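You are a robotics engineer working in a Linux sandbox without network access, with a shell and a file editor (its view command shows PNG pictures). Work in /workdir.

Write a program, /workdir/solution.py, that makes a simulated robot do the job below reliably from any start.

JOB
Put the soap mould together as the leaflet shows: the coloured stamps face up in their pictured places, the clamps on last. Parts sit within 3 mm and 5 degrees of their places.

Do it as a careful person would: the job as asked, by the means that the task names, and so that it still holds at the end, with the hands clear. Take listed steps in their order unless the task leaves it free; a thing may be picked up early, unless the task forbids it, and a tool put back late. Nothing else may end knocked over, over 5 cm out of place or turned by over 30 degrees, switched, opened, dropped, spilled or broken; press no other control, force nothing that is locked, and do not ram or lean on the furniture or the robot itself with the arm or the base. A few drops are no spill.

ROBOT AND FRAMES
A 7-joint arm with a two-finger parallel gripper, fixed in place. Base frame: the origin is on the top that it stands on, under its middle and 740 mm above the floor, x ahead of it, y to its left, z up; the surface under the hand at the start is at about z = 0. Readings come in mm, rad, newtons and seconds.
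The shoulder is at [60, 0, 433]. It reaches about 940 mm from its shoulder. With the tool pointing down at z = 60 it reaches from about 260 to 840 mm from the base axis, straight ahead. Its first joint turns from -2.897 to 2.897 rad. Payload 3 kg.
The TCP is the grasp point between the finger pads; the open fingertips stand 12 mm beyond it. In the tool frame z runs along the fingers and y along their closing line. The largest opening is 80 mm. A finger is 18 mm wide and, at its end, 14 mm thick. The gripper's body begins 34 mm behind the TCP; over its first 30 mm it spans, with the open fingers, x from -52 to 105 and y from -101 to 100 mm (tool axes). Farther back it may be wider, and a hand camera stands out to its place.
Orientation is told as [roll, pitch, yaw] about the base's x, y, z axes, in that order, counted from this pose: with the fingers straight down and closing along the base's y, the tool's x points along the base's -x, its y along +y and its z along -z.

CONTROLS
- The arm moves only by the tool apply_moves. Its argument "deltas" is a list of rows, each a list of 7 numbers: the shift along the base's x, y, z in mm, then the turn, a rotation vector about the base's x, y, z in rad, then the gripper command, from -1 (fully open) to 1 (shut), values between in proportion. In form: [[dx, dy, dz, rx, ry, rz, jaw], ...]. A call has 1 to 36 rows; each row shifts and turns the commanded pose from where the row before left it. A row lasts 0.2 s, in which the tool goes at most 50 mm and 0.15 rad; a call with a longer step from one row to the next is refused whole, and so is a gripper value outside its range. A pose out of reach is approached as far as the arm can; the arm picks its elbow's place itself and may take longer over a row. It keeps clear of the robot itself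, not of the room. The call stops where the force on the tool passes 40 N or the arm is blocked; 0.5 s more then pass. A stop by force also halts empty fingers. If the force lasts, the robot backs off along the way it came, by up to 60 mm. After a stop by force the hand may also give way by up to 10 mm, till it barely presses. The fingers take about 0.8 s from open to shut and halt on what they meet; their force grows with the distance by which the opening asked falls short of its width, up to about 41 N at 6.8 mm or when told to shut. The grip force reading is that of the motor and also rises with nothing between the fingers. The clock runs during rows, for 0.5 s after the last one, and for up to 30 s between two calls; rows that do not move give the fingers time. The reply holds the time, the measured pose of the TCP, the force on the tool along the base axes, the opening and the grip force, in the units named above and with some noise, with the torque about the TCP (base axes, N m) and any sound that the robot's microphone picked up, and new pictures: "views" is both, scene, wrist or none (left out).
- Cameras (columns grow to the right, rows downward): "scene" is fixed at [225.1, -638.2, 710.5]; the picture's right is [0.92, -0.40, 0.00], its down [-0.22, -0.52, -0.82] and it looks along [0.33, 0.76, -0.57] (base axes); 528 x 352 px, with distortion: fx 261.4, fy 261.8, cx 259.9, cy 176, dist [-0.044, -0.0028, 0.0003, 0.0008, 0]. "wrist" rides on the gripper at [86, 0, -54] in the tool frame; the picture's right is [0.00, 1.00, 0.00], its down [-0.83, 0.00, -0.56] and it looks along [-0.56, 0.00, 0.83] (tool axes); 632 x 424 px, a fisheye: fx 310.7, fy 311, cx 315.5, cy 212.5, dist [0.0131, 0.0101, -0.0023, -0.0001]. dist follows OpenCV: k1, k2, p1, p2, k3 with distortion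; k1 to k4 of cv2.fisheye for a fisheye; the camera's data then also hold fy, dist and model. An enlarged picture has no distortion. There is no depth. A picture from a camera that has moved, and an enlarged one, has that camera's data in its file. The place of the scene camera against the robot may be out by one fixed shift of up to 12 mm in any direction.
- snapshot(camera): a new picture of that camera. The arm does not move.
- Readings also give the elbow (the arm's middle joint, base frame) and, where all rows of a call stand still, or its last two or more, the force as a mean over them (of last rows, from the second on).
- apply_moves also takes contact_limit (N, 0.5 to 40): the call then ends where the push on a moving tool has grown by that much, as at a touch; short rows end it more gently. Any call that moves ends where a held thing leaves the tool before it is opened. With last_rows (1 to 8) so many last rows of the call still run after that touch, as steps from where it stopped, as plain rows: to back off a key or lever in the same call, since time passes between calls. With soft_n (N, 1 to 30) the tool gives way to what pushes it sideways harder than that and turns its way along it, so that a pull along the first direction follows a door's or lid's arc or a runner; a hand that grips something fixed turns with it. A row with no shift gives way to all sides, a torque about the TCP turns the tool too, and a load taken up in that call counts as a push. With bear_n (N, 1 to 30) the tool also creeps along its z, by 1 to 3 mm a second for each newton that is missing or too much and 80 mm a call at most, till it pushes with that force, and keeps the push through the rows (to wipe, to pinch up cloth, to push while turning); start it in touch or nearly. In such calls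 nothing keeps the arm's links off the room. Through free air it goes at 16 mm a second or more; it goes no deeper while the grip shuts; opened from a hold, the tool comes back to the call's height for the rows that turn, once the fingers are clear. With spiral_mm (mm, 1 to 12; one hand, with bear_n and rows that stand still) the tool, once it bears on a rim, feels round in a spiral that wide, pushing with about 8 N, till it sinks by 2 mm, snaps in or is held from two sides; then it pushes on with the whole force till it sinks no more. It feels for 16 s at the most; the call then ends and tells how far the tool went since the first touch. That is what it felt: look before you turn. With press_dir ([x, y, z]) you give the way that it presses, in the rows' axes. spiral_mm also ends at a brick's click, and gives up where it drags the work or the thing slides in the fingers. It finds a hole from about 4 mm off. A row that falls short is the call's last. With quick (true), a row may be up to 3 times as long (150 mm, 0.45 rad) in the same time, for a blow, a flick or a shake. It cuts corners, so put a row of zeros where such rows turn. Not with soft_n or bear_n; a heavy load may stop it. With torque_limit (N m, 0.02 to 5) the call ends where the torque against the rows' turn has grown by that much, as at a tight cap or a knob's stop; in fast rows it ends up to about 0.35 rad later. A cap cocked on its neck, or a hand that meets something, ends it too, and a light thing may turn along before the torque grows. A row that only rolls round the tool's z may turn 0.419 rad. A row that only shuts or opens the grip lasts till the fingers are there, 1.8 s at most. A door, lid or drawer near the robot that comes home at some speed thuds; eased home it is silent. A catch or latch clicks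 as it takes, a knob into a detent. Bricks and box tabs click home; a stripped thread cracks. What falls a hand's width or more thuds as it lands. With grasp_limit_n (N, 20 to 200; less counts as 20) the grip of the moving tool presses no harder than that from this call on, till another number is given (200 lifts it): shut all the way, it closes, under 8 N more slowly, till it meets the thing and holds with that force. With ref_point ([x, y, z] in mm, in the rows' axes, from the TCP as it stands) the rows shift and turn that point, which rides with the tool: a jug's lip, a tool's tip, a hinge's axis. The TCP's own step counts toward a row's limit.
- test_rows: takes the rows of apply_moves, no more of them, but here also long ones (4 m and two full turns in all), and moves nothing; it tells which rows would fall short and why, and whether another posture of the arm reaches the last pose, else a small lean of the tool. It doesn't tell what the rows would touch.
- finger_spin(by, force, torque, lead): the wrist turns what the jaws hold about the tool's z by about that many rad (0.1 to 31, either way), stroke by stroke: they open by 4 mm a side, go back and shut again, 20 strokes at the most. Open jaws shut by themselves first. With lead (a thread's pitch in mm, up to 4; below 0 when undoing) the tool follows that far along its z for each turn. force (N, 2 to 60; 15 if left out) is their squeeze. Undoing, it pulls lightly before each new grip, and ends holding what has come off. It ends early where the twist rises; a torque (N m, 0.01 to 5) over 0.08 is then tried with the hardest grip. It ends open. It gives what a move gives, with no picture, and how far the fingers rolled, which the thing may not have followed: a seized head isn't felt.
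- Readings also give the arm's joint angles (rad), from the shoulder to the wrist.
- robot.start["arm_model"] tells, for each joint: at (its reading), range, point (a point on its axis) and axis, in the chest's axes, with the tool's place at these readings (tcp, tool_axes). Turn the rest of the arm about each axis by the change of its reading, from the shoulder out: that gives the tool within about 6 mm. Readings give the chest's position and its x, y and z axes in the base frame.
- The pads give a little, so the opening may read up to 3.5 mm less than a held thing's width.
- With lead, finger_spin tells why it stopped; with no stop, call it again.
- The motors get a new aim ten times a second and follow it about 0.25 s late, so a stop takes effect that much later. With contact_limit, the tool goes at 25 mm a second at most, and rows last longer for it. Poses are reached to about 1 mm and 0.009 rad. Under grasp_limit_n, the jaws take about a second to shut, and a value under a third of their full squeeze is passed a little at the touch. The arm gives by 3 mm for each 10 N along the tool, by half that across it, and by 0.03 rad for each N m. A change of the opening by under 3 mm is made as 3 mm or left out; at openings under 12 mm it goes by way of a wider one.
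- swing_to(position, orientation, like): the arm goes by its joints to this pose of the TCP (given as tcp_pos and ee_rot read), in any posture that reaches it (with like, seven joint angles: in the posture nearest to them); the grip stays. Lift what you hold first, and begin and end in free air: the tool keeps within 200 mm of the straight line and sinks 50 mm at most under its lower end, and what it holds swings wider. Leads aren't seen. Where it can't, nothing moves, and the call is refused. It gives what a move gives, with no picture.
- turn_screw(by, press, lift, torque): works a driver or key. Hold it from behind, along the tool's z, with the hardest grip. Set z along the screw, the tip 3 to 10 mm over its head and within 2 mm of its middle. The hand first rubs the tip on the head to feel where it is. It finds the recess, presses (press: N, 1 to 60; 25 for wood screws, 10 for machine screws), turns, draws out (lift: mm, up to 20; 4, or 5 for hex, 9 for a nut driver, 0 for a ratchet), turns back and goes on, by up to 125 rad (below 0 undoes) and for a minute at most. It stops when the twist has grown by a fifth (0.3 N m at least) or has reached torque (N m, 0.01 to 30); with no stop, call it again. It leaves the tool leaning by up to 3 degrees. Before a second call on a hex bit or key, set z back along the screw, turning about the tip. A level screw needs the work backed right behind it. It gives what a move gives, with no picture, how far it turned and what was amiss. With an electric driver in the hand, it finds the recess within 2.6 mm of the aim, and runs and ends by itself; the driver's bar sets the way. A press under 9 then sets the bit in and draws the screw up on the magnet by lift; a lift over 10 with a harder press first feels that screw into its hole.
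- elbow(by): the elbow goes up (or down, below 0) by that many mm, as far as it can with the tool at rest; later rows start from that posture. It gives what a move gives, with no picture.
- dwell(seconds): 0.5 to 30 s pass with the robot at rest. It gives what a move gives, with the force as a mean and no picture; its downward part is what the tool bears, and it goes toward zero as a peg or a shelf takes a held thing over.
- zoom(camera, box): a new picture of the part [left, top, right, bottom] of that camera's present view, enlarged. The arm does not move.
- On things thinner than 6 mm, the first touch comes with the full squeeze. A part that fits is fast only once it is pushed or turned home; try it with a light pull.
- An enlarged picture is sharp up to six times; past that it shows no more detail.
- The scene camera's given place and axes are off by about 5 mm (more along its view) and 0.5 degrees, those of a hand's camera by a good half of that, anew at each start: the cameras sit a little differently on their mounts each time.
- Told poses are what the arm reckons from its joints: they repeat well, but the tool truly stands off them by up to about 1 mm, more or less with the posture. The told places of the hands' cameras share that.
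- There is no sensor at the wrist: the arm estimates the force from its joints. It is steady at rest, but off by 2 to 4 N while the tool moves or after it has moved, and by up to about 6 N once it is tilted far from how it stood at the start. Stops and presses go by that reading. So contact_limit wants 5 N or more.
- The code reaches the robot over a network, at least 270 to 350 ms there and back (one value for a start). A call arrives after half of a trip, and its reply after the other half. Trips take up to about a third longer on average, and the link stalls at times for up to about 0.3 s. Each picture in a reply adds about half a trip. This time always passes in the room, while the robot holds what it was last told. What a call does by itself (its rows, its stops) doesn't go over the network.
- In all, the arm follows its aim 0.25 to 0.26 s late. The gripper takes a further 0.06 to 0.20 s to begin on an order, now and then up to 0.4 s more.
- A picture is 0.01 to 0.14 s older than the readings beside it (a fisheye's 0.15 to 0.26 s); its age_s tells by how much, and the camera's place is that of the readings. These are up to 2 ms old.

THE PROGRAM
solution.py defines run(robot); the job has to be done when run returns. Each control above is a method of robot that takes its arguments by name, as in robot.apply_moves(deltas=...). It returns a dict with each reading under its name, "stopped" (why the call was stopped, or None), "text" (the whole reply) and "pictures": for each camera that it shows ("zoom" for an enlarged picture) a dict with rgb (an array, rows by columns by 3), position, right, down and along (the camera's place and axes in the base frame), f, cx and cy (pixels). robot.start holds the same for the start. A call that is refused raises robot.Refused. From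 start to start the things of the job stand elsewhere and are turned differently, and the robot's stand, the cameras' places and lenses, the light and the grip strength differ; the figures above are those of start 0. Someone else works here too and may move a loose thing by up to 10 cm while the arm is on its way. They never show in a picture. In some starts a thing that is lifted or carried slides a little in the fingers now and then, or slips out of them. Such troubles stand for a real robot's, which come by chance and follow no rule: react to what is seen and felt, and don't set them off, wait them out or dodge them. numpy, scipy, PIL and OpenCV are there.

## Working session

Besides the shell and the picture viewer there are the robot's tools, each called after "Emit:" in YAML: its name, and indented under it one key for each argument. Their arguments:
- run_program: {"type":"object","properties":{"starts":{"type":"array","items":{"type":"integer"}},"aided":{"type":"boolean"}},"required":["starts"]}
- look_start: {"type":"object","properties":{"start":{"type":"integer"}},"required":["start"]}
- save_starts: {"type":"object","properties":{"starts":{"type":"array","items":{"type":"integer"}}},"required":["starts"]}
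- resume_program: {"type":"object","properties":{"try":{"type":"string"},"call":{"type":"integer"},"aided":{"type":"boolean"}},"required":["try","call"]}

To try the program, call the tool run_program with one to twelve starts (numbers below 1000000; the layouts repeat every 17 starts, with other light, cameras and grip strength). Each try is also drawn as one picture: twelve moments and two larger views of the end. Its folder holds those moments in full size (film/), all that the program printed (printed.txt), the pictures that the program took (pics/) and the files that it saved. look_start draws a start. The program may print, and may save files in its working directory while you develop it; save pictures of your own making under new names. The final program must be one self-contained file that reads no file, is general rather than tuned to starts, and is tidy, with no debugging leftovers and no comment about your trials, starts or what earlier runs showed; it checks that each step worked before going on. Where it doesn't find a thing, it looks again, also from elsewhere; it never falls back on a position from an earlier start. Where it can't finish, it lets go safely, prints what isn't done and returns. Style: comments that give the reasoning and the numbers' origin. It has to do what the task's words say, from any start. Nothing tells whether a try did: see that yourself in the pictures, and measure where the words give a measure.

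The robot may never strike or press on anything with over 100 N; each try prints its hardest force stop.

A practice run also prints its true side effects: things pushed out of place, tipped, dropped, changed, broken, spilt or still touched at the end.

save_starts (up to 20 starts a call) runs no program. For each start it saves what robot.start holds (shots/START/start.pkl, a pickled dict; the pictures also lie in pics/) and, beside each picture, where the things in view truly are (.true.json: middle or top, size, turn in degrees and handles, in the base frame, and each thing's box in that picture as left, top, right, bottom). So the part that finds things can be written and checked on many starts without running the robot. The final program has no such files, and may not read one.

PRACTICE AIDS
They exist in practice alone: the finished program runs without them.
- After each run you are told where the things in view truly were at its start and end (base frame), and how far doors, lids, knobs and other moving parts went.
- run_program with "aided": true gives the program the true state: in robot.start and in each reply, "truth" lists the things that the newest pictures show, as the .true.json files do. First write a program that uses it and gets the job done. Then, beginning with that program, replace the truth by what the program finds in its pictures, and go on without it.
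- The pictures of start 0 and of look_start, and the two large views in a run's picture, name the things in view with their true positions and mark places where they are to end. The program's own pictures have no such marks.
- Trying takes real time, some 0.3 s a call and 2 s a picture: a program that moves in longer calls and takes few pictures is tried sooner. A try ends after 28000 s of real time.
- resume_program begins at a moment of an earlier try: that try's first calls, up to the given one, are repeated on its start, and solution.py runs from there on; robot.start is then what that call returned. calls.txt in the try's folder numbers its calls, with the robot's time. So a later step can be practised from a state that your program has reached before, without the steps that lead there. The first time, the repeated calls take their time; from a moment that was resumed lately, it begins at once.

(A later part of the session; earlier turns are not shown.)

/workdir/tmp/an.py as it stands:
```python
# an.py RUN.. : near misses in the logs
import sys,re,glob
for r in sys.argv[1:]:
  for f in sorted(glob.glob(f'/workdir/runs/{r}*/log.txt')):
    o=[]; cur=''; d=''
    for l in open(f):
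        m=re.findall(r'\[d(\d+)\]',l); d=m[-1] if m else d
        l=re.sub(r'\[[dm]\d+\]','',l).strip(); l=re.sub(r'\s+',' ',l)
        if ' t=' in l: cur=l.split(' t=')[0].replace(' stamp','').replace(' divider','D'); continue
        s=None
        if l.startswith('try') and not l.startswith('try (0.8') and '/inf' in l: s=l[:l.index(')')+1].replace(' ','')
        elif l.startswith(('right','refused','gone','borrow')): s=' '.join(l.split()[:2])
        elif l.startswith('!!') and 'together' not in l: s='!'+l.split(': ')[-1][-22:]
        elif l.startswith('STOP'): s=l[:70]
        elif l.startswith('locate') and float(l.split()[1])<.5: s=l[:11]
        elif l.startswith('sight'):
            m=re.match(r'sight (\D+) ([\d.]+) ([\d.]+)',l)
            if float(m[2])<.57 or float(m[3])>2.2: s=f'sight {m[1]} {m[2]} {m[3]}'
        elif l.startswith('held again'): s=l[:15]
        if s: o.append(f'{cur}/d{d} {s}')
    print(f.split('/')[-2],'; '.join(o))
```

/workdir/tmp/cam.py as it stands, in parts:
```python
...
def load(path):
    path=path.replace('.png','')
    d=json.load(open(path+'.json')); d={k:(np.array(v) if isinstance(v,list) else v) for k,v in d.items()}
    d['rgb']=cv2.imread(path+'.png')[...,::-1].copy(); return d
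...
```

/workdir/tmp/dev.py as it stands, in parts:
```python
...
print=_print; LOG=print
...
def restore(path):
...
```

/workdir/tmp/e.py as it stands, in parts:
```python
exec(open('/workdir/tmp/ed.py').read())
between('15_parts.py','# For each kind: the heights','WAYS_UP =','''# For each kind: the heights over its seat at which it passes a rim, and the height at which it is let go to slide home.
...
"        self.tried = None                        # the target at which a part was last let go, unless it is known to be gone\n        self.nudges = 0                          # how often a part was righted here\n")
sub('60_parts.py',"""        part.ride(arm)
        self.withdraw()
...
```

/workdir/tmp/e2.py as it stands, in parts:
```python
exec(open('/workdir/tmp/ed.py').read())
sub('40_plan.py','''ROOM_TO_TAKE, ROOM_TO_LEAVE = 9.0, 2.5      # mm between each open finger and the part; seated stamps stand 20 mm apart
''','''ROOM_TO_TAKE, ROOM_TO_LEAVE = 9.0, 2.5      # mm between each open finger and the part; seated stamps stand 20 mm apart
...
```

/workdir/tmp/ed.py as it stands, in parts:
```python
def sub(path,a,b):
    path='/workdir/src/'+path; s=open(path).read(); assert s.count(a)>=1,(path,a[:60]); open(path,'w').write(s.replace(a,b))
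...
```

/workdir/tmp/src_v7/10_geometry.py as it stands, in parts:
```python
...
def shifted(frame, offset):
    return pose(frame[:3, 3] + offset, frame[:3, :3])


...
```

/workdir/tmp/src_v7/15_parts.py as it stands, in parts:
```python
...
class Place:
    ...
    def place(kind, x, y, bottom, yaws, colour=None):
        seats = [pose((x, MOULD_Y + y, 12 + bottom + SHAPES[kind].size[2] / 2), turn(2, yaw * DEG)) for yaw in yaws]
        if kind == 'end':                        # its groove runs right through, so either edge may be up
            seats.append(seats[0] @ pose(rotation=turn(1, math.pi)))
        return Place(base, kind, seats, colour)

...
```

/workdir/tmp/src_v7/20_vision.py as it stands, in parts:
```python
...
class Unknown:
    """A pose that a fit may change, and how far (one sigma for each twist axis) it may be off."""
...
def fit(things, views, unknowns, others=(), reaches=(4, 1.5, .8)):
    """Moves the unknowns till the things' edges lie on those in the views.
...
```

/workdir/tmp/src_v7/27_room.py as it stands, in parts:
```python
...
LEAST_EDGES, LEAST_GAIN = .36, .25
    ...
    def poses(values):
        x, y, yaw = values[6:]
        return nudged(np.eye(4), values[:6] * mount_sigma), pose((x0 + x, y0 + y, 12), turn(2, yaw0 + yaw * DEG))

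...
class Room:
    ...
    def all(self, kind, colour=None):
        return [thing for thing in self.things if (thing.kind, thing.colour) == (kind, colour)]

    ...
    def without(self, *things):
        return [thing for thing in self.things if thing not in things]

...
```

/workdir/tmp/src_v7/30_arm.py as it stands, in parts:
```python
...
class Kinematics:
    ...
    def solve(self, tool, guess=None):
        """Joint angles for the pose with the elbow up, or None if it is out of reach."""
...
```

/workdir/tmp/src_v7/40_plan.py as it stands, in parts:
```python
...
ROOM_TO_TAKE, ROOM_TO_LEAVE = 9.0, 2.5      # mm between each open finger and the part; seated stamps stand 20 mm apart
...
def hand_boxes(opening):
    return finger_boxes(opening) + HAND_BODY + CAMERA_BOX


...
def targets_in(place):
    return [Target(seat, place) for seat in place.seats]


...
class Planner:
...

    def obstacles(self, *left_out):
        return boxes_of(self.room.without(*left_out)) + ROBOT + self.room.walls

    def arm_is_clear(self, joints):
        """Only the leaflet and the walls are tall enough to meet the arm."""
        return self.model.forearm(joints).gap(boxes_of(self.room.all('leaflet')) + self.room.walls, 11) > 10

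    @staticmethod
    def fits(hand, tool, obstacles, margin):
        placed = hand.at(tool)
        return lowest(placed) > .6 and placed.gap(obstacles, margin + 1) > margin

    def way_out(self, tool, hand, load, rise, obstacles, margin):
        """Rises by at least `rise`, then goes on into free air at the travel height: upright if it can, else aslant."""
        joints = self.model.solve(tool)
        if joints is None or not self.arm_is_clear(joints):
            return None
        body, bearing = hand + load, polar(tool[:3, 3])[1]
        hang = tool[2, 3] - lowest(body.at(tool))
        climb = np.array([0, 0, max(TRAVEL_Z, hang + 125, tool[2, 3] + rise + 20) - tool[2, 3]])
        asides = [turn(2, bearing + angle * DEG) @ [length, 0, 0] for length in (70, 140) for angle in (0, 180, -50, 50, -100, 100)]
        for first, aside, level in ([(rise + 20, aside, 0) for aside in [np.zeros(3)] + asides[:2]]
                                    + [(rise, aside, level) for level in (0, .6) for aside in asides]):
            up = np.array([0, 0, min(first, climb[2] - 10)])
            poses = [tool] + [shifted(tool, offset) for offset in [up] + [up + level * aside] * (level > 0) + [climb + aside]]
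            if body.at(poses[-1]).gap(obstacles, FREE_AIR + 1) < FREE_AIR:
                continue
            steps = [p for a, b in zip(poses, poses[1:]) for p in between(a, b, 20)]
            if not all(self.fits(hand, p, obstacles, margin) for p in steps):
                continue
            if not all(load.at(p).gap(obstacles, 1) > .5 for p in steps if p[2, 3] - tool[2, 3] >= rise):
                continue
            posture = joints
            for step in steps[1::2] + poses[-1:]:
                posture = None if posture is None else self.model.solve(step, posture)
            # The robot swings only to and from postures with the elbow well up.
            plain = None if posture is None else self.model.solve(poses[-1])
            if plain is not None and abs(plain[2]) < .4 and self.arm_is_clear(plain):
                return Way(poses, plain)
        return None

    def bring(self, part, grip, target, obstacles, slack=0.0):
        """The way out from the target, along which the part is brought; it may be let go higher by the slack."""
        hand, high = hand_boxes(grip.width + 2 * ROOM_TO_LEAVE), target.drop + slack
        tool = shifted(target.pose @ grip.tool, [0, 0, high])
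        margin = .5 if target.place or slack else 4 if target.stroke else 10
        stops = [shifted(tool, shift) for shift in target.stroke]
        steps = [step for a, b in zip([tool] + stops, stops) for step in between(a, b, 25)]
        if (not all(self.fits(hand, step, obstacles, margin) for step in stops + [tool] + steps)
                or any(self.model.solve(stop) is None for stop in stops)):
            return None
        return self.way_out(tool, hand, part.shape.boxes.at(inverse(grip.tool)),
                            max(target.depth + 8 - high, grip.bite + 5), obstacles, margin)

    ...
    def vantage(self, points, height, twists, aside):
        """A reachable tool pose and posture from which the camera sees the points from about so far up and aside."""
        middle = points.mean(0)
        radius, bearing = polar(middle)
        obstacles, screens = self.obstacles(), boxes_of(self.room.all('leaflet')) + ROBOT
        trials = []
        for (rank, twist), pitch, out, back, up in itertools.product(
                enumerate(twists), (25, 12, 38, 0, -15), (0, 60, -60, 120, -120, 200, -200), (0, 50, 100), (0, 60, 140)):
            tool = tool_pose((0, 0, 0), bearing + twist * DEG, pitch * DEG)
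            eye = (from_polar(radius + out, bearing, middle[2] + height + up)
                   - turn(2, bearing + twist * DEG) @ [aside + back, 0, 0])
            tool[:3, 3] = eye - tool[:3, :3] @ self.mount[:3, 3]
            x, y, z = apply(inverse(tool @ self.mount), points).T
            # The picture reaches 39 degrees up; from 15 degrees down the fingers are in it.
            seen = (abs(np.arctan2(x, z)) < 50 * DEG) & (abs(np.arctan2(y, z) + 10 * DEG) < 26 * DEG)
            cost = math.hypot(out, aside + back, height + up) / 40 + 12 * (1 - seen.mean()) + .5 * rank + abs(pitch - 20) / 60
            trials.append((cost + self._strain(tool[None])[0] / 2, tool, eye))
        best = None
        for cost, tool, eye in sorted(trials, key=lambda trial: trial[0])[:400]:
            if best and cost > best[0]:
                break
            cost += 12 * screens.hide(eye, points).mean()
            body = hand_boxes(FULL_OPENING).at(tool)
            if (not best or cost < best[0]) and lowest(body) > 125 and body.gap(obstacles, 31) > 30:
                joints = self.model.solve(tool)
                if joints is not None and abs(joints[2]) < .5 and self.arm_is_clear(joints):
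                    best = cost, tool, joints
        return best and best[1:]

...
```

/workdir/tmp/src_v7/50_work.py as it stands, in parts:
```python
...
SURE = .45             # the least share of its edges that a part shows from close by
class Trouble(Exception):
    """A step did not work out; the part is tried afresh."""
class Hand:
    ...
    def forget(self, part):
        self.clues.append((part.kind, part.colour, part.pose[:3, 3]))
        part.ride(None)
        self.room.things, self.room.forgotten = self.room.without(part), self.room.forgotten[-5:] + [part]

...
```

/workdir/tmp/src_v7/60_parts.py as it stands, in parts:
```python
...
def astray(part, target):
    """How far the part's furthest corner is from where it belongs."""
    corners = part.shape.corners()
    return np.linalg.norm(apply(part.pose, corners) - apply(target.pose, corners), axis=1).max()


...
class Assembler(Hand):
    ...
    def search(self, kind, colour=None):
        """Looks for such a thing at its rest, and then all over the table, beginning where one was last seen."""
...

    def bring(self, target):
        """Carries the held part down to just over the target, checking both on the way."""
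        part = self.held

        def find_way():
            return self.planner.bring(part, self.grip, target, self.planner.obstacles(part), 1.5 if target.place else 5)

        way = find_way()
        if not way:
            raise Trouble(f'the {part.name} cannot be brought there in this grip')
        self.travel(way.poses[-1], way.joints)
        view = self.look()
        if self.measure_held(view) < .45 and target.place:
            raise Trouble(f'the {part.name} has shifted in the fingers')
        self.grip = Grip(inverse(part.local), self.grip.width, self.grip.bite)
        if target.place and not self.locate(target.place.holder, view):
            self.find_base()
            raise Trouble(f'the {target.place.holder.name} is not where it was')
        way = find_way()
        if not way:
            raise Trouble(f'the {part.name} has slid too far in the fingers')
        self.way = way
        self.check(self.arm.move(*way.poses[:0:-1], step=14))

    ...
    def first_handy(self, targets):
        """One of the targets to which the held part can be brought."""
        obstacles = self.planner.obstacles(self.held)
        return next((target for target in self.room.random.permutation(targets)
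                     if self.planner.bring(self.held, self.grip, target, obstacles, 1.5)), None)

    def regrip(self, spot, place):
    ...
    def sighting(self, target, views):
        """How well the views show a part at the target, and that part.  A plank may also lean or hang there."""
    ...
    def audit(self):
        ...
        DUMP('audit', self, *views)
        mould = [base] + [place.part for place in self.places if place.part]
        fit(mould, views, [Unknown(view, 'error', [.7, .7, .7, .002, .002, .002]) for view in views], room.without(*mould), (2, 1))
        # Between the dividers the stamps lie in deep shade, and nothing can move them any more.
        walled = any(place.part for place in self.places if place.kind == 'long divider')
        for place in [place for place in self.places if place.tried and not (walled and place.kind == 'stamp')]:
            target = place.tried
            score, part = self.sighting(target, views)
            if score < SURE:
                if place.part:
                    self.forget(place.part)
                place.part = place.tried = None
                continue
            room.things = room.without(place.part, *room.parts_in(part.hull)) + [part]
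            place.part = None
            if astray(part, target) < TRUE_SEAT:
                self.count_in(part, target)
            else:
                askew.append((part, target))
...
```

```bash
cd /workdir; awk '/^.*orange stamp t=/,/yellow stamp t=/' runs/044_start153/log.txt | sed 's/\[m[0-9]*\]//g' | cut -c1-190 | head -120
```

```text
orange stamp t=118
[d8]  inspect 0.87 [263.8   9.4   5.2] up [-0.  0.  1.] [ 0.4 -0.2 -0.3  0.1  0.4 -0.1]
  plan 9.0 aside [ 0.  -7.9 13.9] lean 20 bite 6
[d9]  near 0.05 [-0.5 -0.4  0.2 -0.   0.   1. ]
  near 0.15 [-3.2 -8.1  0.6 -0.  -0.  -3.3]
!! orange stamp: the orange stamp is not under the hand
[d10]!! orange stamp: the orange stamp is not where it was
[d11]  inspect 0.82 [204.2  27.5   5.3] up [0. 0. 1.] [-0.5  0.2 -0.4  0.1 -0.3 -0. ]
[d12]  inspect 0.72 [ 478.7 -106.    23.5] up [-0.1  0.   1. ] [-1.5 -2.9 -5.4 -6.5  4.  -0.1]
  borrow end 8.1 [89.   0.   3.9] [165.2 -33.8  26. ] [0. 0. 0.] [67.9  3.7  0. ]
[d13]  near 0.62 [0.6 0.2 0.5 0.  0.2 0.2]
  width 11.5
!! orange stamp: the end cannot be brought there in this grip
  refused 7 [ 0.5  0.   0.1  2.1 -0.   1.8 -0. ] [ 2.2  0.5 -0.1  2.2 -0.8  1.1 -0.5] [372.8 250.6 420.1] [-69.2 455.5 175. ]
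  refused 7 [ 0.5  0.   0.1  2.1 -0.   1.8 -0. ] [ 2.2  0.  -0.1  2.2 -0.7  1.5 -0.8] [372.8 250.6 420.1] [-69.2 455.5 420. ]
  refused 7 [-0.5  0.  -0.3  2.2  0.7  1.6  0.7] [ 2.2  0.5 -0.1  2.2 -0.8  1.1 -0.5] [ 461.7 -194.3  420.3] [-69.2 455.5 175. ]
  refused 7 [ 0.5  0.   0.2  2.1 -0.   1.8 -0. ] [ 2.2  0.  -0.1  2.2 -0.7  1.5 -0.8] [372.  250.  420.7] [-69.2 455.5 420. ]
  refused 0.5 [ 1.8  0.4 -0.   2.2 -0.6  1.3 -0.4] [ 2.2  0.5 -0.1  2.2 -0.8  1.1 -0.5] [ 83.2 463.9 232.6] [-69.2 455.5 175. ]
  refused 0.5 [ 1.8  0.3 -0.1  2.1 -0.6  1.4 -0.4] [ 2.2  0.5 -0.1  2.2 -0.8  1.1 -0.5] [ 87.3 479.1 299.7] [-69.2 455.5 175. ]
  refused 0.5 [ 1.8  0.3 -0.1  2.1 -0.6  1.4 -0.4] [ 2.2  0.  -0.1  2.2 -0.7  1.5 -0.8] [ 87.3 479.1 299.7] [-69.2 455.5 420. ]
  refused 0.5 [ 1.7  0.3 -0.1  2.1 -0.6  1.3 -0.3] [ 2.2  0.5 -0.1  2.2 -0.8  1.1 -0.5] [134.2 454.9 257.1] [-69.2 455.5 175. ]
  refused 0.5 [ 1.6  0.   0.2  2.1 -0.6  1.6 -0.6] [ 2.2  0.  -0.1  2.2 -0.7  1.5 -0.8] [ 82.1 458.7 418.2] [-69.2 455.5 420. ]
  refused 0.5 [ 1.8  0.3  0.1  2.1 -0.7  1.3 -0.5] [ 2.2  0.5 -0.1  2.2 -0.8  1.1 -0.5] [  2.2 479.4 292.9] [-69.2 455.5 175. ]
  refused 0.5 [ 2.   0.1 -0.   2.1 -0.7  1.6 -0.7] [ 2.2  0.5 -0.1  2.2 -0.8  1.1 -0.5] [  2.1 479.7 421. ] [-69.2 455.5 175. ]
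  refused 0.5 [ 2.   0.1 -0.   2.1 -0.7  1.6 -0.7] [ 2.2  0.  -0.1  2.2 -0.7  1.5 -0.8] [  2.1 479.7 421. ] [-69.2 455.5 420. ]
  refused 0.5 [ 2.   0.3 -0.1  2.1 -0.7  1.3 -0.5] [ 2.2  0.5 -0.1  2.2 -0.8  1.1 -0.5] [  5.7 481.4 298.6] [-69.2 455.5 175. ]
  refused 0.5 [ 2.   0.1  0.   2.  -0.7  1.6 -0.7] [ 2.2  0.  -0.1  2.2 -0.7  1.5 -0.8] [  1.6 479.8 419.5] [-69.2 455.5 420. ]
!! orange stamp: no clear way
  refused 7 [ 2.   0.1  0.   2.  -0.7  1.6 -0.7] [ 2.2  0.5 -0.1  2.2 -0.8  1.1 -0.5] [  1.6 479.8 419.3] [-69.2 455.5 175. ]
  refused 7 [ 2.   0.1  0.1  2.  -0.7  1.5 -0.8] [ 2.2  0.5 -0.1  2.2 -0.8  1.1 -0.5] [-40.  484.7 419.5] [-69.2 455.5 175. ]
  refused 7 [ 2.   0.1  0.1  2.  -0.7  1.5 -0.8] [ 2.2  0.  -0.1  2.2 -0.7  1.5 -0.8] [-40.  484.7 419.5] [-69.2 455.5 420. ]
  refused 7 [ 1.9  0.1  0.   2.  -0.7  1.6 -0.7] [ 2.2  0.5 -0.1  2.2 -0.8  1.1 -0.5] [  2.2 480.  420.1] [-69.2 455.5 175. ]
  refused 7 [ 2.   0.1  0.1  2.  -0.7  1.6 -0.8] [ 2.2  0.  -0.1  2.2 -0.7  1.5 -0.8] [-40.8 485.  419.7] [-69.2 455.5 420. ]
  refused 0.5 [ 2.   0.1  0.1  2.  -0.7  1.5 -0.8] [ 2.2  0.5 -0.1  2.2 -0.8  1.1 -0.5] [-40.5 485.2 419.8] [-69.2 455.5 175. ]
  refused 0.5 [ 2.1  0.1 -0.   2.  -0.7  1.5 -0.8] [ 2.2  0.5 -0.1  2.2 -0.8  1.1 -0.5] [-63.7 485.  420.1] [-69.2 455.5 175. ]
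  refused 0.5 [ 2.1  0.1 -0.   2.  -0.7  1.5 -0.8] [ 2.2  0.  -0.1  2.2 -0.7  1.5 -0.8] [-63.7 485.  420.1] [-69.2 455.5 420. ]
  refused 0.5 [ 2.1  0.1 -0.   2.  -0.7  1.5 -0.8] [ 2.2  0.5 -0.1  2.2 -0.8  1.1 -0.5] [-40.2 485.3 420.1] [-69.2 455.5 175. ]
  refused 0.5 [ 2.1  0.1 -0.   2.  -0.7  1.5 -0.8] [ 2.2  0.  -0.1  2.2 -0.7  1.5 -0.8] [-63.8 485.7 419.9] [-69.2 455.5 420. ]
  refused 0.5 [ 2.1  0.1 -0.   2.  -0.7  1.5 -0.8] [ 2.2  0.5 -0.1  2.2 -0.8  1.1 -0.5] [-63.8 485.3 419.8] [-69.2 455.5 175. ]
  refused 0.5 [ 2.1  0.1  0.   2.  -0.8  1.5 -0.8] [ 2.2  0.5 -0.1  2.2 -0.8  1.1 -0.5] [-74.7 485.4 419.8] [-69.2 455.5 175. ]
  refused 0.5 [ 2.1  0.1  0.   2.  -0.8  1.5 -0.8] [ 2.2  0.  -0.1  2.2 -0.7  1.5 -0.8] [-74.7 485.4 419.8] [-69.2 455.5 420. ]
  refused 0.5 [ 2.1  0.1  0.   2.  -0.7  1.5 -0.8] [ 2.2  0.5 -0.1  2.2 -0.8  1.1 -0.5] [-63.9 485.2 419.8] [-69.2 455.5 175. ]
  refused 0.5 [ 2.1  0.1  0.   2.  -0.8  1.5 -0.8] [ 2.2  0.  -0.1  2.2 -0.7  1.5 -0.8] [-74.8 485.2 419.5] [-69.2 455.5 420. ]
!! orange stamp: no clear way
[d14]  held 0.87 [ 2.1 -0.3  4.   0.  -4.6  0.5]
[d15]  inspect 0.81 [204.   27.5   5.2] up [0. 0. 1.] [ 0.   0.  -0.1  0.1 -0.1  0.1]
[d16]  inspect 0.79 [ 19.  462.7  23.2] up [ 0. -0.  1.] [-0.8  0.4  0.2 -0.1 -0.1 -0.2]
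  borrow end 8.8 [89.   0.   3.9] [165.2 -33.7  26. ] [0. 0. 0.] [67.9  3.7  0. ]
[d17]  near 0.82 [-0.7 -0.2 -1.  -0.1  0.3  0.1]
  width 11.2
!! orange stamp: the end cannot be brought there in this grip
  refused 7 [ 1.6  0.9  0.1  1.3 -0.   1.8  0. ] [ 2.2  0.5 -0.1  2.2 -0.8  1.1 -0.5] [ 12.  551.5 174.9] [-69.2 455.5 175. ]
  refused 7 [ 1.9  0.4 -0.   1.6 -0.4  1.9 -0.4] [ 2.2  0.5 -0.1  2.2 -0.8  1.1 -0.5] [-19.9 513.2 420. ] [-69.2 455.5 175. ]
  refused 7 [ 1.9  0.4 -0.   1.6 -0.4  1.9 -0.4] [ 2.2  0.  -0.1  2.2 -0.7  1.5 -0.8] [-19.9 513.2 420. ] [-69.2 455.5 420. ]
  refused 7 [ 1.6  0.7  0.   1.1 -0.   2.2  0. ] [ 2.2  0.5 -0.1  2.2 -0.8  1.1 -0.5] [ 12.  551.6 419.6] [-69.2 455.5 175. ]
  refused 7 [ 1.9  0.4 -0.   1.6 -0.4  1.9 -0.4] [ 2.2  0.  -0.1  2.2 -0.7  1.5 -0.8] [-19.3 513.1 420. ] [-69.2 455.5 420. ]
  refused 0.5 [ 2.   0.4 -0.   1.9 -0.6  1.5 -0.4] [ 2.2  0.5 -0.1  2.2 -0.8  1.1 -0.5] [-44.1 509.  292.2] [-69.2 455.5 175. ]
  refused 0.5 [ 2.1  0.4  0.   2.  -0.8  1.4 -0.5] [ 2.2  0.5 -0.1  2.2 -0.8  1.1 -0.5] [-61.4 501.2 291.4] [-69.2 455.5 175. ]
  refused 0.5 [ 2.1  0.4  0.   2.  -0.8  1.4 -0.5] [ 2.2  0.  -0.1  2.2 -0.7  1.5 -0.8] [-61.4 501.2 291.4] [-69.2 455.5 420. ]
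  refused 0.5 [ 2.   0.4 -0.   1.9 -0.6  1.5 -0.4] [ 2.2  0.5 -0.1  2.2 -0.8  1.1 -0.5] [-42.5 509.4 293.3] [-69.2 455.5 175. ]
  refused 0.5 [ 2.   0.3  0.   1.8 -0.6  1.7 -0.6] [ 2.2  0.  -0.1  2.2 -0.7  1.5 -0.8] [-44.2 508.8 419.6] [-69.2 455.5 420. ]
  refused 0.5 [ 2.1  0.4  0.   2.  -0.8  1.4 -0.5] [ 2.2  0.5 -0.1  2.2 -0.8  1.1 -0.5] [-61.7 501.3 291.9] [-69.2 455.5 175. ]
  refused 0.5 [ 2.1  0.3 -0.   2.1 -0.8  1.4 -0.6] [ 2.2  0.5 -0.1  2.2 -0.8  1.1 -0.5] [-72.2 495.  292.1] [-69.2 455.5 175. ]
  refused 0.5 [ 2.1  0.3 -0.   2.1 -0.8  1.4 -0.6] [ 2.2  0.  -0.1  2.2 -0.7  1.5 -0.8] [-72.2 495.  292.1] [-69.2 455.5 420. ]
  refused 0.5 [ 2.1  0.4 -0.   2.  -0.7  1.4 -0.5] [ 2.2  0.5 -0.1  2.2 -0.8  1.1 -0.5] [-62.3 501.6 292.3] [-69.2 455.5 175. ]
  refused 0.5 [ 2.1  0.2  0.   1.9 -0.7  1.6 -0.7] [ 2.2  0.  -0.1  2.2 -0.7  1.5 -0.8] [-62.2 501.3 419.6] [-69.2 455.5 420. ]
!! orange stamp: no clear way
[d18]  held 0.84 [ 0.9 -0.7 -0.3  0.1 -1.4  0.3]
[d19]  inspect 0.81 [203.9  27.4   4.9] up [0. 0. 1.] [-0.1 -0.1 -0.3 -0.   0.   0. ]
[d20]  gone long divider [374.7 535.4  38.8]
  inspect 0.80 [ 18.9 463.2  23.4] up [0. 0. 1.] [-0.2  0.3  0.4  0.1 -0.1 -0.2]
  borrow end 8.8 [89.   0.   3.9] [165.2 -33.9  26. ] [0. 0. 0.] [67.9  3.7  0. ]
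[d21]  near 0.82 [-0.7 -0.1 -1.4 -0.1  0.3  0.1]
  width 11.2
!! orange stamp: the end cannot be brought there in this grip
  refused 7 [ 1.6  0.9  0.   1.3 -0.   1.8  0. ] [ 2.2  0.5 -0.1  2.2 -0.8  1.1 -0.5] [ 11.7 551.4 174.5] [-69.2 455.5 175. ]
  refused 7 [ 1.9  0.4 -0.   1.6 -0.4  1.9 -0.4] [ 2.2  0.5 -0.1  2.2 -0.8  1.1 -0.5] [-18.3 513.2 420.5] [-69.2 455.5 175. ]
  refused 7 [ 1.9  0.4 -0.   1.6 -0.4  1.9 -0.4] [ 2.2  0.  -0.1  2.2 -0.7  1.5 -0.8] [-18.3 513.2 420.5] [-69.2 455.5 420. ]
  refused 7 [ 1.6  0.7  0.   1.1 -0.   2.2  0. ] [ 2.2  0.5 -0.1  2.2 -0.8  1.1 -0.5] [ 11.5 551.7 419.5] [-69.2 455.5 175. ]
  refused 7 [ 1.9  0.4 -0.   1.6 -0.4  1.9 -0.4] [ 2.2  0.  -0.1  2.2 -0.7  1.5 -0.8] [-18.2 513.3 420.4] [-69.2 455.5 420. ]
  refused 0.5 [ 2.   0.4 -0.   1.9 -0.7  1.5 -0.4] [ 2.2  0.5 -0.1  2.2 -0.8  1.1 -0.5] [-42.9 509.  293.1] [-69.2 455.5 175. ]
  refused 0.5 [ 2.1  0.4 -0.   2.  -0.8  1.4 -0.5] [ 2.2  0.5 -0.1  2.2 -0.8  1.1 -0.5] [-61.5 501.4 292.8] [-69.2 455.5 175. ]
  refused 0.5 [ 2.1  0.4 -0.   2.  -0.8  1.4 -0.5] [ 2.2  0.  -0.1  2.2 -0.7  1.5 -0.8] [-61.5 501.4 292.8] [-69.2 455.5 420. ]
  refused 0.5 [ 2.1  0.4 -0.1  1.9 -0.6  1.5 -0.5] [ 2.2  0.5 -0.1  2.2 -0.8  1.1 -0.5] [-41.6 509.9 294. ] [-69.2 455.5 175. ]
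  refused 0.5 [ 2.   0.3 -0.   1.8 -0.6  1.7 -0.6] [ 2.2  0.  -0.1  2.2 -0.7  1.5 -0.8] [-43.5 509.  420.8] [-69.2 455.5 420. ]
  refused 0.5 [ 2.1  0.4 -0.   2.  -0.7  1.4 -0.5] [ 2.2  0.5 -0.1  2.2 -0.8  1.1 -0.5] [-62.1 502.1 293.1] [-69.2 455.5 175. ]
  refused 0.5 [ 2.1  0.3 -0.1  2.1 -0.8  1.3 -0.6] [ 2.2  0.5 -0.1  2.2 -0.8  1.1 -0.5] [-73.5 494.7 292.8] [-69.2 455.5 175. ]
  refused 0.5 [ 2.1  0.3 -0.1  2.1 -0.8  1.3 -0.6] [ 2.2  0.  -0.1  2.2 -0.7  1.5 -0.8] [-73.5 494.7 292.8] [-69.2 455.5 420. ]
  refused 0.5 [ 2.1  0.4 -0.1  2.  -0.7  1.4 -0.5] [ 2.2  0.5 -0.1  2.2 -0.8  1.1 -0.5] [-61.  502.4 294.3] [-69.2 455.5 175. ]
  refused 0.5 [ 2.1  0.2 -0.   1.9 -0.7  1.6 -0.7] [ 2.2  0.  -0.1  2.2 -0.7  1.5 -0.8] [-61.6 502.1 420.4] [-69.2 455.5 420. ]
!! orange stamp: no clear way
[d22]  held 0.83 [ 0.1 -0.4 -1.9  0.  -1.8  0.5]
[d23]  inspect 0.75 [204.   27.5   5.1] up [0. 0. 1.] [ 0.2  0.1  0.2  0.2 -0.1 -0. ]
[d24]  inspect 0.71 [ 520.7 -113.8   22.9] up [-0.1  0.   1. ] [-1.4  0.1 -5.4  0.6  3.8 -0.5]
[d25]  gone clamp [526.9 484.7  13.2]
  inspect 0.63 [183.5 459.4  14.5] up [-0. -0.  1.] [-0.3 -0.8 -0.2  0.2 -0.   0.1]
  borrow clamp 6.2 [78.9  0.  15. ] [165.8 -58.1  17. ] [0. 0. 0.] [67.9  3.7  0. ]
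[d26]  near 0.87 [-0.3 -0.1 -0.   0.1 -0.   0.1]
  width 11.8
[d27]  held 0.86 [-0.2  0.2  0.1  0.1  0.1  0.2]
  stroke [ 169.6 -136.8   32.3] [0.5, -0.5, 2.2] None
  stroke [ 169.6 -136.8   32.4] [0.6, -0.5, 2.3] None
  stroke [ 237.2 -132.4   32.3] [2.0, -0.6, 1.9] None
[d28]  held 0.85 [-0.1  0.1  0.1  0.1 -0.   0.1]
[d29][d30]  gone long divider [372.1 534.   28.1]
[d31]  inspect 0.85 [262.6  30.4   5. ] up [0. 0. 1.] [-0.7 -0.9 -0.2 -0.2 -0.2 -0. ]
  plan 7.8 aside [ 0.   2.1 13.9] lean 20 bite 6
[d32]  near 0.88 [-0.1  0.2  0.   0.1  0.   0. ]
  width 54.9
[d33]  held 0.88 [-0.3  0.4  0.6  0.9  0.2 -0. ]
[d34]  inspect 0.86 [ 552.  -344.6    5.5] up [ 0. -0.  1.] [ 0.3 -0.4  0.  -0.3 -0.1 -0.1]
  plan 3.2 seat [ 0.   0.  11.5] lean 0 bite 6
[d35]  near 0.90 [ 0.6 -0.3 -0.7  0.3 -0.5  0.1]
  width 35.0
[d36]  held 0.87 [-0.2 -0.2  0.4  0.1  0.1 -0.1]
  locate 0.71 0 0 [ 0.2  0.5 -0.1 -0.2  0.1  0. ]
[d37]  held 0.86 [ 0.5  0.  -0.1  0.1  0.   0.1]
  try (0.8, 0, 0) above 10.1/inf beside 1.1 [0.9 0.4 9.9 0.2 0.4 0.3] None [0.4, -0.3, 2.9]
[d38]  held 0.81 [-0.5  0.   0.4 -0.1 -0.2 -0. ]
  try (0.8, 0, 0) above 0.9/1.8 beside 0.1 [-0.1  0.   0.8 -0.  -0.1 -0.1] None [3.9, -0.4, 1.5]
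```

```bash
cd /workdir && for r in runs/044_start*; do echo == $r; python3 tmp/an.py $(basename $r) 2>&1 | cut -c1-170 | head -14; done | head -130
```

```text
== runs/044_start146
044_start146 pink/d2 gone end; orange/d11 gone end; orange/d15 held again 0.71; shortD/d95 sight end 0.53 0.4
== runs/044_start147
044_start147 pink/d8 held again 0.73; orange/d14 held again 0.76; yellow/d18 gone short; yellow/d19 borrow end
== runs/044_start148
044_start148 yellow/d14 gone short; side/d44 gone clamp; side/d49 held again 0.74; side/d49 try(1.3,0,0); side/d50 held again 0.72; side/d51 held again 0.78; side/d51 try
== runs/044_start149
044_start149 /d2 gone end; /d2 gone short; side/d45 gone end; side/d47 held again 0.69; longD/d80 !er is not where it was
== runs/044_start150
044_start150 purple/d30 gone end; purple/d33 gone short; blue/d41 gone long; blue/d46 ! is not under the hand; blue/d47 !mp is not where it was; end/d68 gone short
== runs/044_start151
044_start151 orange/d13 ! is not under the hand; orange/d14 !mp is not where it was; blue/d45 STOP stopped in row 9: the held thing left the tool; the commanded pos; blue
== runs/044_start152
044_start152 orange/d10 held again 0.80; orange/d10 !too far in the fingers; purple/d31 gone side; purple/d31 gone clamp; blue/d37 gone short; blue/d37 gone clamp; end/d5
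== runs/044_start153
044_start153 orange/d9 ! is not under the hand; orange/d10 !mp is not where it was; orange/d12 borrow end; orange/d13 !ght there in this grip; orange/d13 refused 7; orang
== runs/044_start156
044_start156 /d2 borrow end; /d4 !too far in the fingers; /d4 locate 0.42; /d6 borrow end; pink/d10 gone purple; orange/d22 held again 0.75; yellow/d26 gone short; purple
== runs/044_start161
044_start161 shortD/d99 sight end 0.55 0.3; clamp/d102 held again 0.71; clamp/d109 held again 0.74
```

```bash
cd /workdir && python3 - <<'E'
import re,glob,collections,numpy as np
S=collections.defaultdict(list)
for f in sorted(glob.glob('runs/04[234]_start*/log.txt')):
    for l in open(f):
        m=re.search(r'sight (.*?) (\d\.\d\d) (\d+\.\d)',l)
        if m: S['stamp' if 'stamp' in m[1] else m[1]].append((float(m[2]),float(m[3]),f[5:17]))
for k,v in S.items():
    v.sort(); print(k,len(v),'median',v[len(v)//2][0],'lowest',[(a,b,c[-3:]) for a,b,c in v[:8]])
    w=sorted(v,key=lambda x:-x[1]); print('   astray',[(a,b,c[-3:]) for a,b,c in w[:8]])
E
cat tmp/dev.py | head -60; cat tmp/sd.py
```

```text
stamp 659 median 0.86 lowest [(0.65, 0.6, '141'), (0.66, 0.4, '141'), (0.66, 0.4, '142'), (0.66, 0.6, '142'), (0.67, 0.6, '145'), (0.68, 0.5, '145'), (0.69, 0.6, '141'), (0.7, 0.3, '161')]
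   astray [(0.78, 1.3, '135'), (0.86, 1.3, '148'), (0.77, 1.2, '156'), (0.82, 1.2, '139'), (0.82, 1.2, '138'), (0.82, 1.2, '156'), (0.87, 1.2, '140'), (0.87, 1.2, '143')]
side 304 median 0.73 lowest [(0.56, 7.6, '137'), (0.59, 0.6, '161'), (0.59, 5.9, '156'), (0.6, 7.7, '141'), (0.61, 0.7, '144'), (0.61, 0.8, '156'), (0.62, 0.6, '144'), (0.62, 0.7, '161')]
   astray [(0.66, 8.0, '133'), (0.6, 7.7, '141'), (0.56, 7.6, '137'), (0.59, 5.9, '156'), (0.73, 1.8, '135'), (0.85, 1.5, '134'), (0.69, 1.4, '149'), (0.68, 1.3, '147')]
end 256 median 0.69 lowest [(0.52, 0.5, '137'), (0.52, 1.4, '137'), (0.53, 0.4, '146'), (0.54, 0.7, '137'), (0.54, 0.8, '148'), (0.55, 0.3, '161'), (0.55, 0.5, '152'), (0.55, 1.0, '137')]
   astray [(0.56, 2.2, '135'), (0.72, 2.0, '156'), (0.66, 1.9, '152'), (0.62, 1.6, '140'), (0.69, 1.6, '140'), (0.73, 1.6, '146'), (0.78, 1.5, '139'), (0.52, 1.4, '137')]
long divider 102 median 0.82 lowest [(0.68, 0.8, '142'), (0.71, 0.7, '138'), (0.72, 1.0, '149'), (0.73, 0.5, '152'), (0.73, 0.8, '137'), (0.73, 0.9, '137'), (0.74, 0.8, '145'), (0.74, 0.9, '142')]
   astray [(0.92, 1.5, '149'), (0.92, 1.3, '140'), (0.75, 1.2, '140'), (0.8, 1.1, '137'), (0.82, 1.1, '139'), (0.83, 1.1, '156'), (0.85, 1.1, '156'), (0.92, 1.1, '139')]
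short divider 156 median 0.89 lowest [(0.7, 1.1, '137'), (0.73, 0.4, '137'), (0.75, 1.1, '137'), (0.76, 0.2, '143'), (0.77, 0.3, '137'), (0.77, 0.3, '148'), (0.77, 0.5, '156'), (0.77, 0.7, '156')]
   astray [(0.82, 1.8, '140'), (0.79, 1.7, '140'), (0.86, 1.7, '137'), (0.77, 1.6, '137'), (0.7, 1.1, '137'), (0.75, 1.1, '137'), (0.86, 1.0, '152'), (0.77, 0.9, '141')]
clamp 96 median 0.8 lowest [(0.7, 0.6, '147'), (0.7, 0.8, '152'), (0.71, 0.9, '137'), (0.71, 1.0, '144'), (0.73, 0.7, '138'), (0.73, 0.7, '140'), (0.73, 0.9, '153'), (0.73, 1.0, '156')]
   astray [(0.74, 1.3, '150'), (0.87, 1.1, '141'), (0.71, 1.0, '144'), (0.73, 1.0, '156'), (0.76, 1.0, '143'), (0.81, 1.0, '161'), (0.85, 1.0, '145'), (0.85, 1.0, '153')]
import glob,json,sys,time,pickle,os
exec(compile(''.join(open(f).read() for f in sorted(glob.glob('/workdir/src/*.py'))),'/workdir/tmp/all.py','exec'))
open('/workdir/tmp/all.py','w').write(''.join(open(f).read() for f in sorted(glob.glob('/workdir/src/*.py'))))
print=_print; LOG=print
np.set_printoptions(precision=2,suppress=True,linewidth=170)
def loadpic(path):
    path=path.replace('.png','')
    d=json.load(open(path+'.json')); d={k:(np.array(v) if isinstance(v,list) else v) for k,v in d.items()}
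    d['rgb']=cv2.imread(path+'.png')[...,::-1].copy(); return d
def draw(view,probes,k=1):
    im=cv2.resize(view.rgb,None,fx=k,fy=k,interpolation=cv2.INTER_CUBIC)
    for p in probes:
        if p.view is view:
            for q,a in zip(view.project(apply(p.thing.pose,p.points)),p.agreed):
                cv2.circle(im,tuple(int(round(((x+.5)*k-.5)*8)) for x in q),8,(0,255,0) if a>.25 else (255,0,0),-1,cv2.LINE_AA,3)
    return im
def savemont(ims,cols,path='/workdir/tmp/a.png'):
    H=max(a.shape[0] for a in ims); W=max(a.shape[1] for a in ims)
    ims=[cv2.copyMakeBorder(a,0,H-a.shape[0],0,W-a.shape[1],0) for a in ims]
    while len(ims)%cols: ims.append(ims[0]*0)
    cv2.imwrite(path,np.vstack([np.hstack(ims[i:i+cols]) for i in range(0,len(ims),cols)])[...,::-1])
def show(T): return f'{T[:3,3]} rpy {np.degrees(Rotation.from_matrix(T[:3,:3]).as_euler("xyz"))}'
CT=pose([86,0,-54],np.array([[0,1,0],[-.8272,0,-.5619],[-.5619,0,.8272]]).T)
def mkview(f,cam,w=80):
    v=View(loadpic(f),cam); v.screen=(finger_boxes(w).grown(2)+HAND_BODY).at(v.told@inverse(CT)); return v
def dims(things,views,U,others=(),reach=1.8,pix=False):
    "joint linear solve for plane offsets (symmetric in x)"
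    probes=[]
    for t in things:
        bl=boxes_of(o for o in (*things,*others) if o is not t)
        probes+=[p for p in (EdgeProbe(t,v,bl,reach) for v in views) if p.count]
    idx={id(u.owner):6*n for n,u in enumerate(U)}; N=6*len(U); keys={}; ent=[]; r0=0; rows=[]
    for p in probes:
        w=apply(p.thing.pose,p.points); b=np.zeros((p.count,N)); v=p.view
        for o,f,s in((p.thing,p.thing.pose,1),(v.camera,v.frame,-1),(v,v.told@v.error,-1)):
            if id(o) in idx: b[:,idx[id(o)]:idx[id(o)]+6]=s*p.jacobian(f,w)
        rows.append(b); sl=p.slope@p.thing.pose[:3,:3]; E=p.thing.shape.edge_ends[p.edge]
        for i in range(p.count):
            for k in range(3):
                if E[i,0,k]==E[i,1,k]:
                    c=E[i,0,k]; sg=np.sign(c) if k==0 else 1
                    ent.append((r0+i,keys.setdefault((p.thing.kind,'xyz'[k],round(c*sg,2)),len(keys)),sl[i,k]*sg))
            if pix and v.lens.get('model'):
                for k in range(2): ent.append((r0+i,keys.setdefault(('pix','uv'[k],0),len(keys)),p.normal[i,k]))
        r0+=p.count
    J=np.zeros((r0,N+len(keys))); J[:,:N]=np.concatenate(rows)
    for r,c,v in ent: J[r,N+c]+=v
    off,st=(np.concatenate(x) for x in zip(*(p.peaks() for p in probes)))
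    sc=np.concatenate([p.scale for p in probes]); sh=np.concatenate([p.share for p in probes]); nz=np.hypot(.35,.12*sc)
    K=np.r_[np.concatenate([u.sigma for u in U])**-2.,np.ones(len(keys))*2]; x=np.zeros(J.shape[1])
    dr=np.r_[np.concatenate([twist_between(u.prior,u.value) for u in U]),np.zeros(len(keys))]
    for g in np.geomspace(reach/1.5,.15,15):
        bel=st*np.exp(-.5*((off-(J@x)[:,None])/np.hypot(g*sc,nz)[:,None])**2); b=bel.argmax(1)[:,None]
        w=np.take_along_axis(bel,b,1)[:,0]*sh/nz**2; tg=np.take_along_axis(off,b,1)[:,0]
        x=np.linalg.solve(J.T@(w[:,None]*J)+np.diag(K),J.T@(w*tg)-K*dr)
    last=None
    for k in sorted(keys):
        if k[:2]!=last: print('\n',*k[:2],end=': '); last=k[:2]
        print(f'{k[2]}>{k[2]+x[N+keys[k]]:.2f}',end=' ')
    print()
# sd.py run d1 d2 ... : show the dumps with the model's edges (as stored), k=scale
exec(open('/workdir/tmp/dev.py').read())
ims=[]; k=float(os.environ.get('K',1.25))
for d in sys.argv[2:]:
    a,vs=restore(f'runs/{sys.argv[1]}/d{d}'); v=vs[int(os.environ.get('V',0))]
    im=cv2.resize(v.rgb,None,fx=k,fy=k,interpolation=cv2.INTER_CUBIC)
    if not os.environ.get('RAW'):
      for t in a.room.things:
        p=EdgeProbe(t,v,boxes_of(a.room.without(t)),1)
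        if p.count:
            for q in p.pixels: cv2.circle(im,tuple(int(round(((x+.5)*k-.5)*8)) for x in q),8,(0,255,0) if t is a.held else (0,0,255),-1,cv2.LINE_AA,3)
    cv2.putText(im,f'{d} {a.tag}',(3,14),0,.5,(255,255,0),1); ims.append(im)
savemont(ims,min(len(ims),int(os.environ.get('C',2))))
```

```bash
cd /workdir && grep -n "def restore" -A22 tmp/dev.py | cut -c1-200; cat > tmp/t9.py <<'E'
# scores of EMPTY seats (the next step's places) in the audit dumps
exec(open('/workdir/tmp/dev.py').read())
import collections,re
LOG=lambda *a:None
S=collections.defaultdict(list)
for run in sys.argv[1:]:
    txt=open(f'runs/{run}/log.txt').read()
    for f in sorted(glob.glob(f'runs/{run}/d*.pkl'),key=lambda s:int(re.search(r'd(\d+)\.pkl',s)[1])):
        if pickle.load(open(f,'rb'))['tag']!='audit': continue
        a,views=restore(f[:-4])
        for p in a.places:
            if p.part: p.tried=min(targets_in(p),key=lambda t:astray(p.part,t))
        mould=[a.base]+[p.part for p in a.places if p.part]
        fit(mould, views, [Unknown(view, 'error', [.7, .7, .7, .002, .002, .002]) for view in views], a.room.without(*mould), (2, 1))
        nxt=next((s for s in a.steps if not all(p.part for p in s)),[])
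        for p in nxt:
            if not p.part and p.kind!='stamp':
                sc,part=a.sighting(targets_in(p)[0],views); S[p.kind].append(round(float(sc),2))
for k,v in S.items(): print(k,sorted(v))
E
time python3 tmp/t9.py 044_start146 044_start148 044_start149 044_start152 044_start161 043_start137 043_start141 043_start144
```

```text
93:def restore(path):
94-    import types
95-    s=pickle.load(open(path if path.endswith('.pkl') else path+'.pkl','rb')); a=Assembler.__new__(Assembler)
96-    a.camera=Camera(); a.camera.offset=s['offset']; a.camera.table=s['table']; a.room=Room(); a.room.outline=s['outline']; a.room.walls=Boxes(**s['walls'])
97-    a.arm=types.SimpleNamespace(pose=s['pose'],aim=s['pose'],width=s['width'],joints=s['joints'],model=Kinematics(s['start']))
98-    a.planner=Planner(a.arm.model,a.room,s['mount']); a.held=None; a.way=None; a.clues=[]; a.tag=s['tag']
99-    T=a.room.things=[Thing(k,p,c) for k,c,p,_ in s['things']]
100-    if not a.room.all('base') and s['tag']!='survey':
101-        head,n=path.replace('.pkl','').rsplit('/d',1)
102-        for e in range(int(n),0,-1):
103-            b=[t for t in pickle.load(open(f'{head}/d{e}.pkl','rb'))['things'] if t[0]=='base']
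104-            if b: T.append(Thing('base',b[0][2])); break
105-    a.base=(a.room.all('base') or [None])[0]
106-    a.places=[p for st in leaflet_steps(a.base) for p in st]
107-    for t,(_,_,_,c) in zip(T,s['things']):
108-        if c: t.ride(a.base if c=='base' else a.arm)
109-        if c=='arm': a.held=t
110-    for p,i in zip(a.places,s['places']): p.part=T[i] if i>=0 else None; p.tried=p.part and min(targets_in(p),key=lambda t:astray(p.part,t))
111-    a.grip=None
112-    if s['grip']: a.grip=Grip.__new__(Grip); vars(a.grip).update(s['grip'])
113-    return a,[View({**l,'rgb':cv2.imdecode(l['rgb'],1)},a.camera,Boxes(**b)) for l,b in s['views']]
114-SAVE=DUMP=TRUE=lambda *a,**k:NoneTraceback (most recent call last):
  File "/workdir/tmp/t9.py", line 15, in <module>
    nxt=next((s for s in a.steps if not all(p.part for p in s)),[])
                         ^^^^^^^
AttributeError: 'Assembler' object has no attribute 'steps'

real	0m0.575s
user	0m0.652s
sys	0m0.072s
```

```bash
cd /workdir && sed -i 's/    a.places=\[p for st in leaflet_steps(a.base) for p in st\]/    a.steps=leaflet_steps(a.base); a.places=[p for st in a.steps for p in st]/' tmp/dev.py && time python3 tmp/t9.py 044_start146 044_start148 044_start149 044_start152 044_start161 043_start137 043_start141 043_start144
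```

```text
side [0.14, 0.16, 0.17, 0.17, 0.19, 0.19, 0.19, 0.19, 0.2, 0.21, 0.21, 0.21, 0.22, 0.22, 0.23, 0.26, 0.68, 0.71]
end [0.12, 0.14, 0.18, 0.2, 0.2, 0.22, 0.22, 0.23, 0.23, 0.24, 0.25, 0.28, 0.28, 0.28, 0.28, 0.29]
long divider [0.16, 0.17, 0.18, 0.21, 0.22, 0.23, 0.29, 0.29]
short divider [0.21, 0.21, 0.23, 0.24, 0.24, 0.24, 0.24, 0.24, 0.25, 0.27, 0.28, 0.3, 0.32, 0.33, 0.36, 0.39]
clamp [0.06, 0.08, 0.09, 0.09, 0.1, 0.11, 0.12, 0.13, 0.14, 0.14, 0.14, 0.15, 0.17, 0.18, 0.18, 0.18, 0.18, 0.19, 0.23, 0.24]
real	0m15.437s
user	0m15.409s
sys	0m0.156s
```

```bash
cd /workdir && python3 - <<'E'
exec(open('tmp/ed.py').read())
sub('60_parts.py',"""            if score < SURE:
                if place.part:
                    self.forget(place.part)""","""            # It takes more to doubt a part that was seen in its place before.
            if score < (LEAST_EDGES if place.part else SURE):
                if place.part:
                    self.forget(place.part)""")
sub('40_plan.py',"""    @staticmethod
    def fits(hand""","""    def can_swing_to(self, joints, lean):
        \"\"\"The robot swings only to postures whose elbow leans little, and not as far round as its pole, 2.5 rad to the left.\"\"\"
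        return joints is not None and abs(joints[2]) < lean and joints[0] < 2.05 and self.arm_is_clear(joints)

    @staticmethod
    def fits(hand""")
sub('40_plan.py',"""            # The robot swings only to and from postures with the elbow well up.
            plain = None if posture is None else self.model.solve(poses[-1])
            if plain is not None and abs(plain[2]) < .4 and self.arm_is_clear(plain):
""","""            plain = None if posture is None else self.model.solve(poses[-1])
            if self.can_swing_to(plain, .4):
""")
sub('40_plan.py',"if joints is not None and abs(joints[2]) < .5 and self.arm_is_clear(joints):","if self.can_swing_to(joints, .5):")
sub('40_plan.py',"""    def bring(self, part, grip, target, obstacles, slack=0.0):
        \"\"\"The way out from the target, along which the part is brought; it may be let go higher by the slack.\"\"\"
        hand, high = hand_boxes(grip.width + 2 * ROOM_TO_LEAVE), target.drop + slack
        tool = shifted(target.pose @ grip.tool, [0, 0, high])
        margin = .5 if target.place or slack else 4 if target.stroke else 10
""","""    def bring(self, part, grip, target, obstacles, slack=None):
        \"\"\"The way out from the target, along which the part is brought.

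        A plan keeps room for a grip that comes out otherwise.  A grip that is had needs none, but may let go higher by a slack.
        \"\"\"
        hand, high = hand_boxes(grip.width + 2 * ROOM_TO_LEAVE), target.drop + (slack or 0)
        tool = shifted(target.pose @ grip.tool, [0, 0, high])
        margin = .5 if target.place or slack is not None else 4 if target.stroke else 10
""")
sub('60_parts.py',"""        part = self.held

        def find_way():
            return self.planner.bring(part, self.grip, target, self.planner.obstacles(part), 1.5 if target.place else 5)

        way = find_way()
""","""        part, way = self.held, self.way_to(target)
""")
sub('60_parts.py',"""        way = find_way()
        if not way:
            raise Trouble(f'the {part.name} has slid""","""        way = self.way_to(target)
        if not way:
            raise Trouble(f'the {part.name} has slid""")
sub('60_parts.py',"""    def bring(self, target):
""","""    def way_to(self, target, most=5):
        \"\"\"The way by which the held part is brought to the target, or None.  On the table it may drop by so many mm.\"\"\"
        obstacles, slack = self.planner.obstacles(self.held), 1.5 if target.place or target.stroke else most
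        return (self.planner.bring(self.held, self.grip, target, obstacles, slack)
                or self.planner.bring(self.held, self.grip, target, obstacles, 0))

    def bring(self, target):
""")
sub('60_parts.py',"""        obstacles = self.planner.obstacles(self.held)
        return next((target for target in self.room.random.permutation(targets)
                     if self.planner.bring(self.held, self.grip, target, obstacles, 1.5)), None)
""","""        return next((target for target in self.room.random.permutation(targets) if self.way_to(target, 1.5)), None)
""")
E
grep -n "planner.bring\|self.bring(" src/*.py | cut -c1-150; cat tmp/pl.py | head -40
```

```text
src/40_plan.py:183:                elif not self.bring(part, grip, target, obstacles):
src/60_parts.py:148:        self.bring(target)
src/60_parts.py:315:        return (self.planner.bring(self.held, self.grip, target, obstacles, slack)
src/60_parts.py:316:                or self.planner.bring(self.held, self.grip, target, obstacles, 0))
src/60_parts.py:393:        self.bring(target)
# plans every step of a layout from the truth
exec(open('/workdir/tmp/dev.py').read())
LOG=lambda *a:None
a,_=restore('runs/034_start120/d37')
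for n in map(int,sys.argv[1:]):
    vs,tr,st=survey(n); vs[0].camera.table=table_colour(vs); R=a.room=a.planner.room=Room(); R.find_table(vs); R.things=truth_things(tr)
    a.base=R.all('base')[0]; a.places=[p for s in leaflet_steps(a.base) for p in s]; out=[]; t0=time.time(); base=a.base
    if n==20: a.base.pose=shifted(a.base.pose,[35,0,0])
    for radius, pitch, bearings in ((360, 38, (85, 50, 17, -17, -50, -85)), (530, 16, (-60, -25, 10, 45, 78))):
        for b in bearings:
            tool=tool_pose(from_polar(radius,b*DEG,400),b*DEG,pitch*DEG)
            g=hand_boxes(80).at(tool).gap(R.walls+boxes_of(R.all('leaflet')),40)
            if g<25 or not a.planner.arm_is_clear(a.arm.model.solve(tool)): out.append(f'survey{radius},{b}:{g:.0f}')
    corner=(math.degrees(yaw_of(base.pose)-polar(base.pose[:3,3])[1])+135)%90-90
    for tw in (corner,corner+180):
        v=a.planner.vantage(apply(base.pose,.75*base.shape.corners()+[0,0,20]),240,[tw],80)
        out.append(str(v and apply(inverse(base.pose),(v[0]@a.planner.mount)[:3,3]).round().astype(int)))
    for place in a.places:
        parts=R.loose(place.kind,place.colour)
        if not parts: out.append(place.name+' ABSENT'); continue
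        plans=[a.planner.plan(p,targets_in(place)) for p in parts]; part=parts[int(np.argmin([p.cost if p else 99 for p in plans]))]; h=''
        for twists,aside in (((0,180),0),((90,-90),70)):
            if not a.planner.vantage(apply(part.pose,part.shape.corners(12)),220,twists,aside): h+='V'
        for _ in range(4):
            plan=a.plan_for(part,place,[])
            if not plan: h+='NONE'; break
            part.pose=plan.target.pose
            if plan.target.place is place: h+=f'{plan.grip.cost:.0f}' if h or plan.grip.cost>(4.5 if place.kind=='stamp' else 3.5) else ''; break
            h+='>'; place.eased=part.pose[2,2]>.5
        if h: out.append(f'{place.name.replace(" stamp","")} {h}')
        t=plan.target if plan and plan.target.place is place else targets_in(place)[0]; part.pose=t.pose; a.count_in(part,t)
    print(n%17,f'{time.time()-t0:.0f}s',', '.join(out),flush=True)
```

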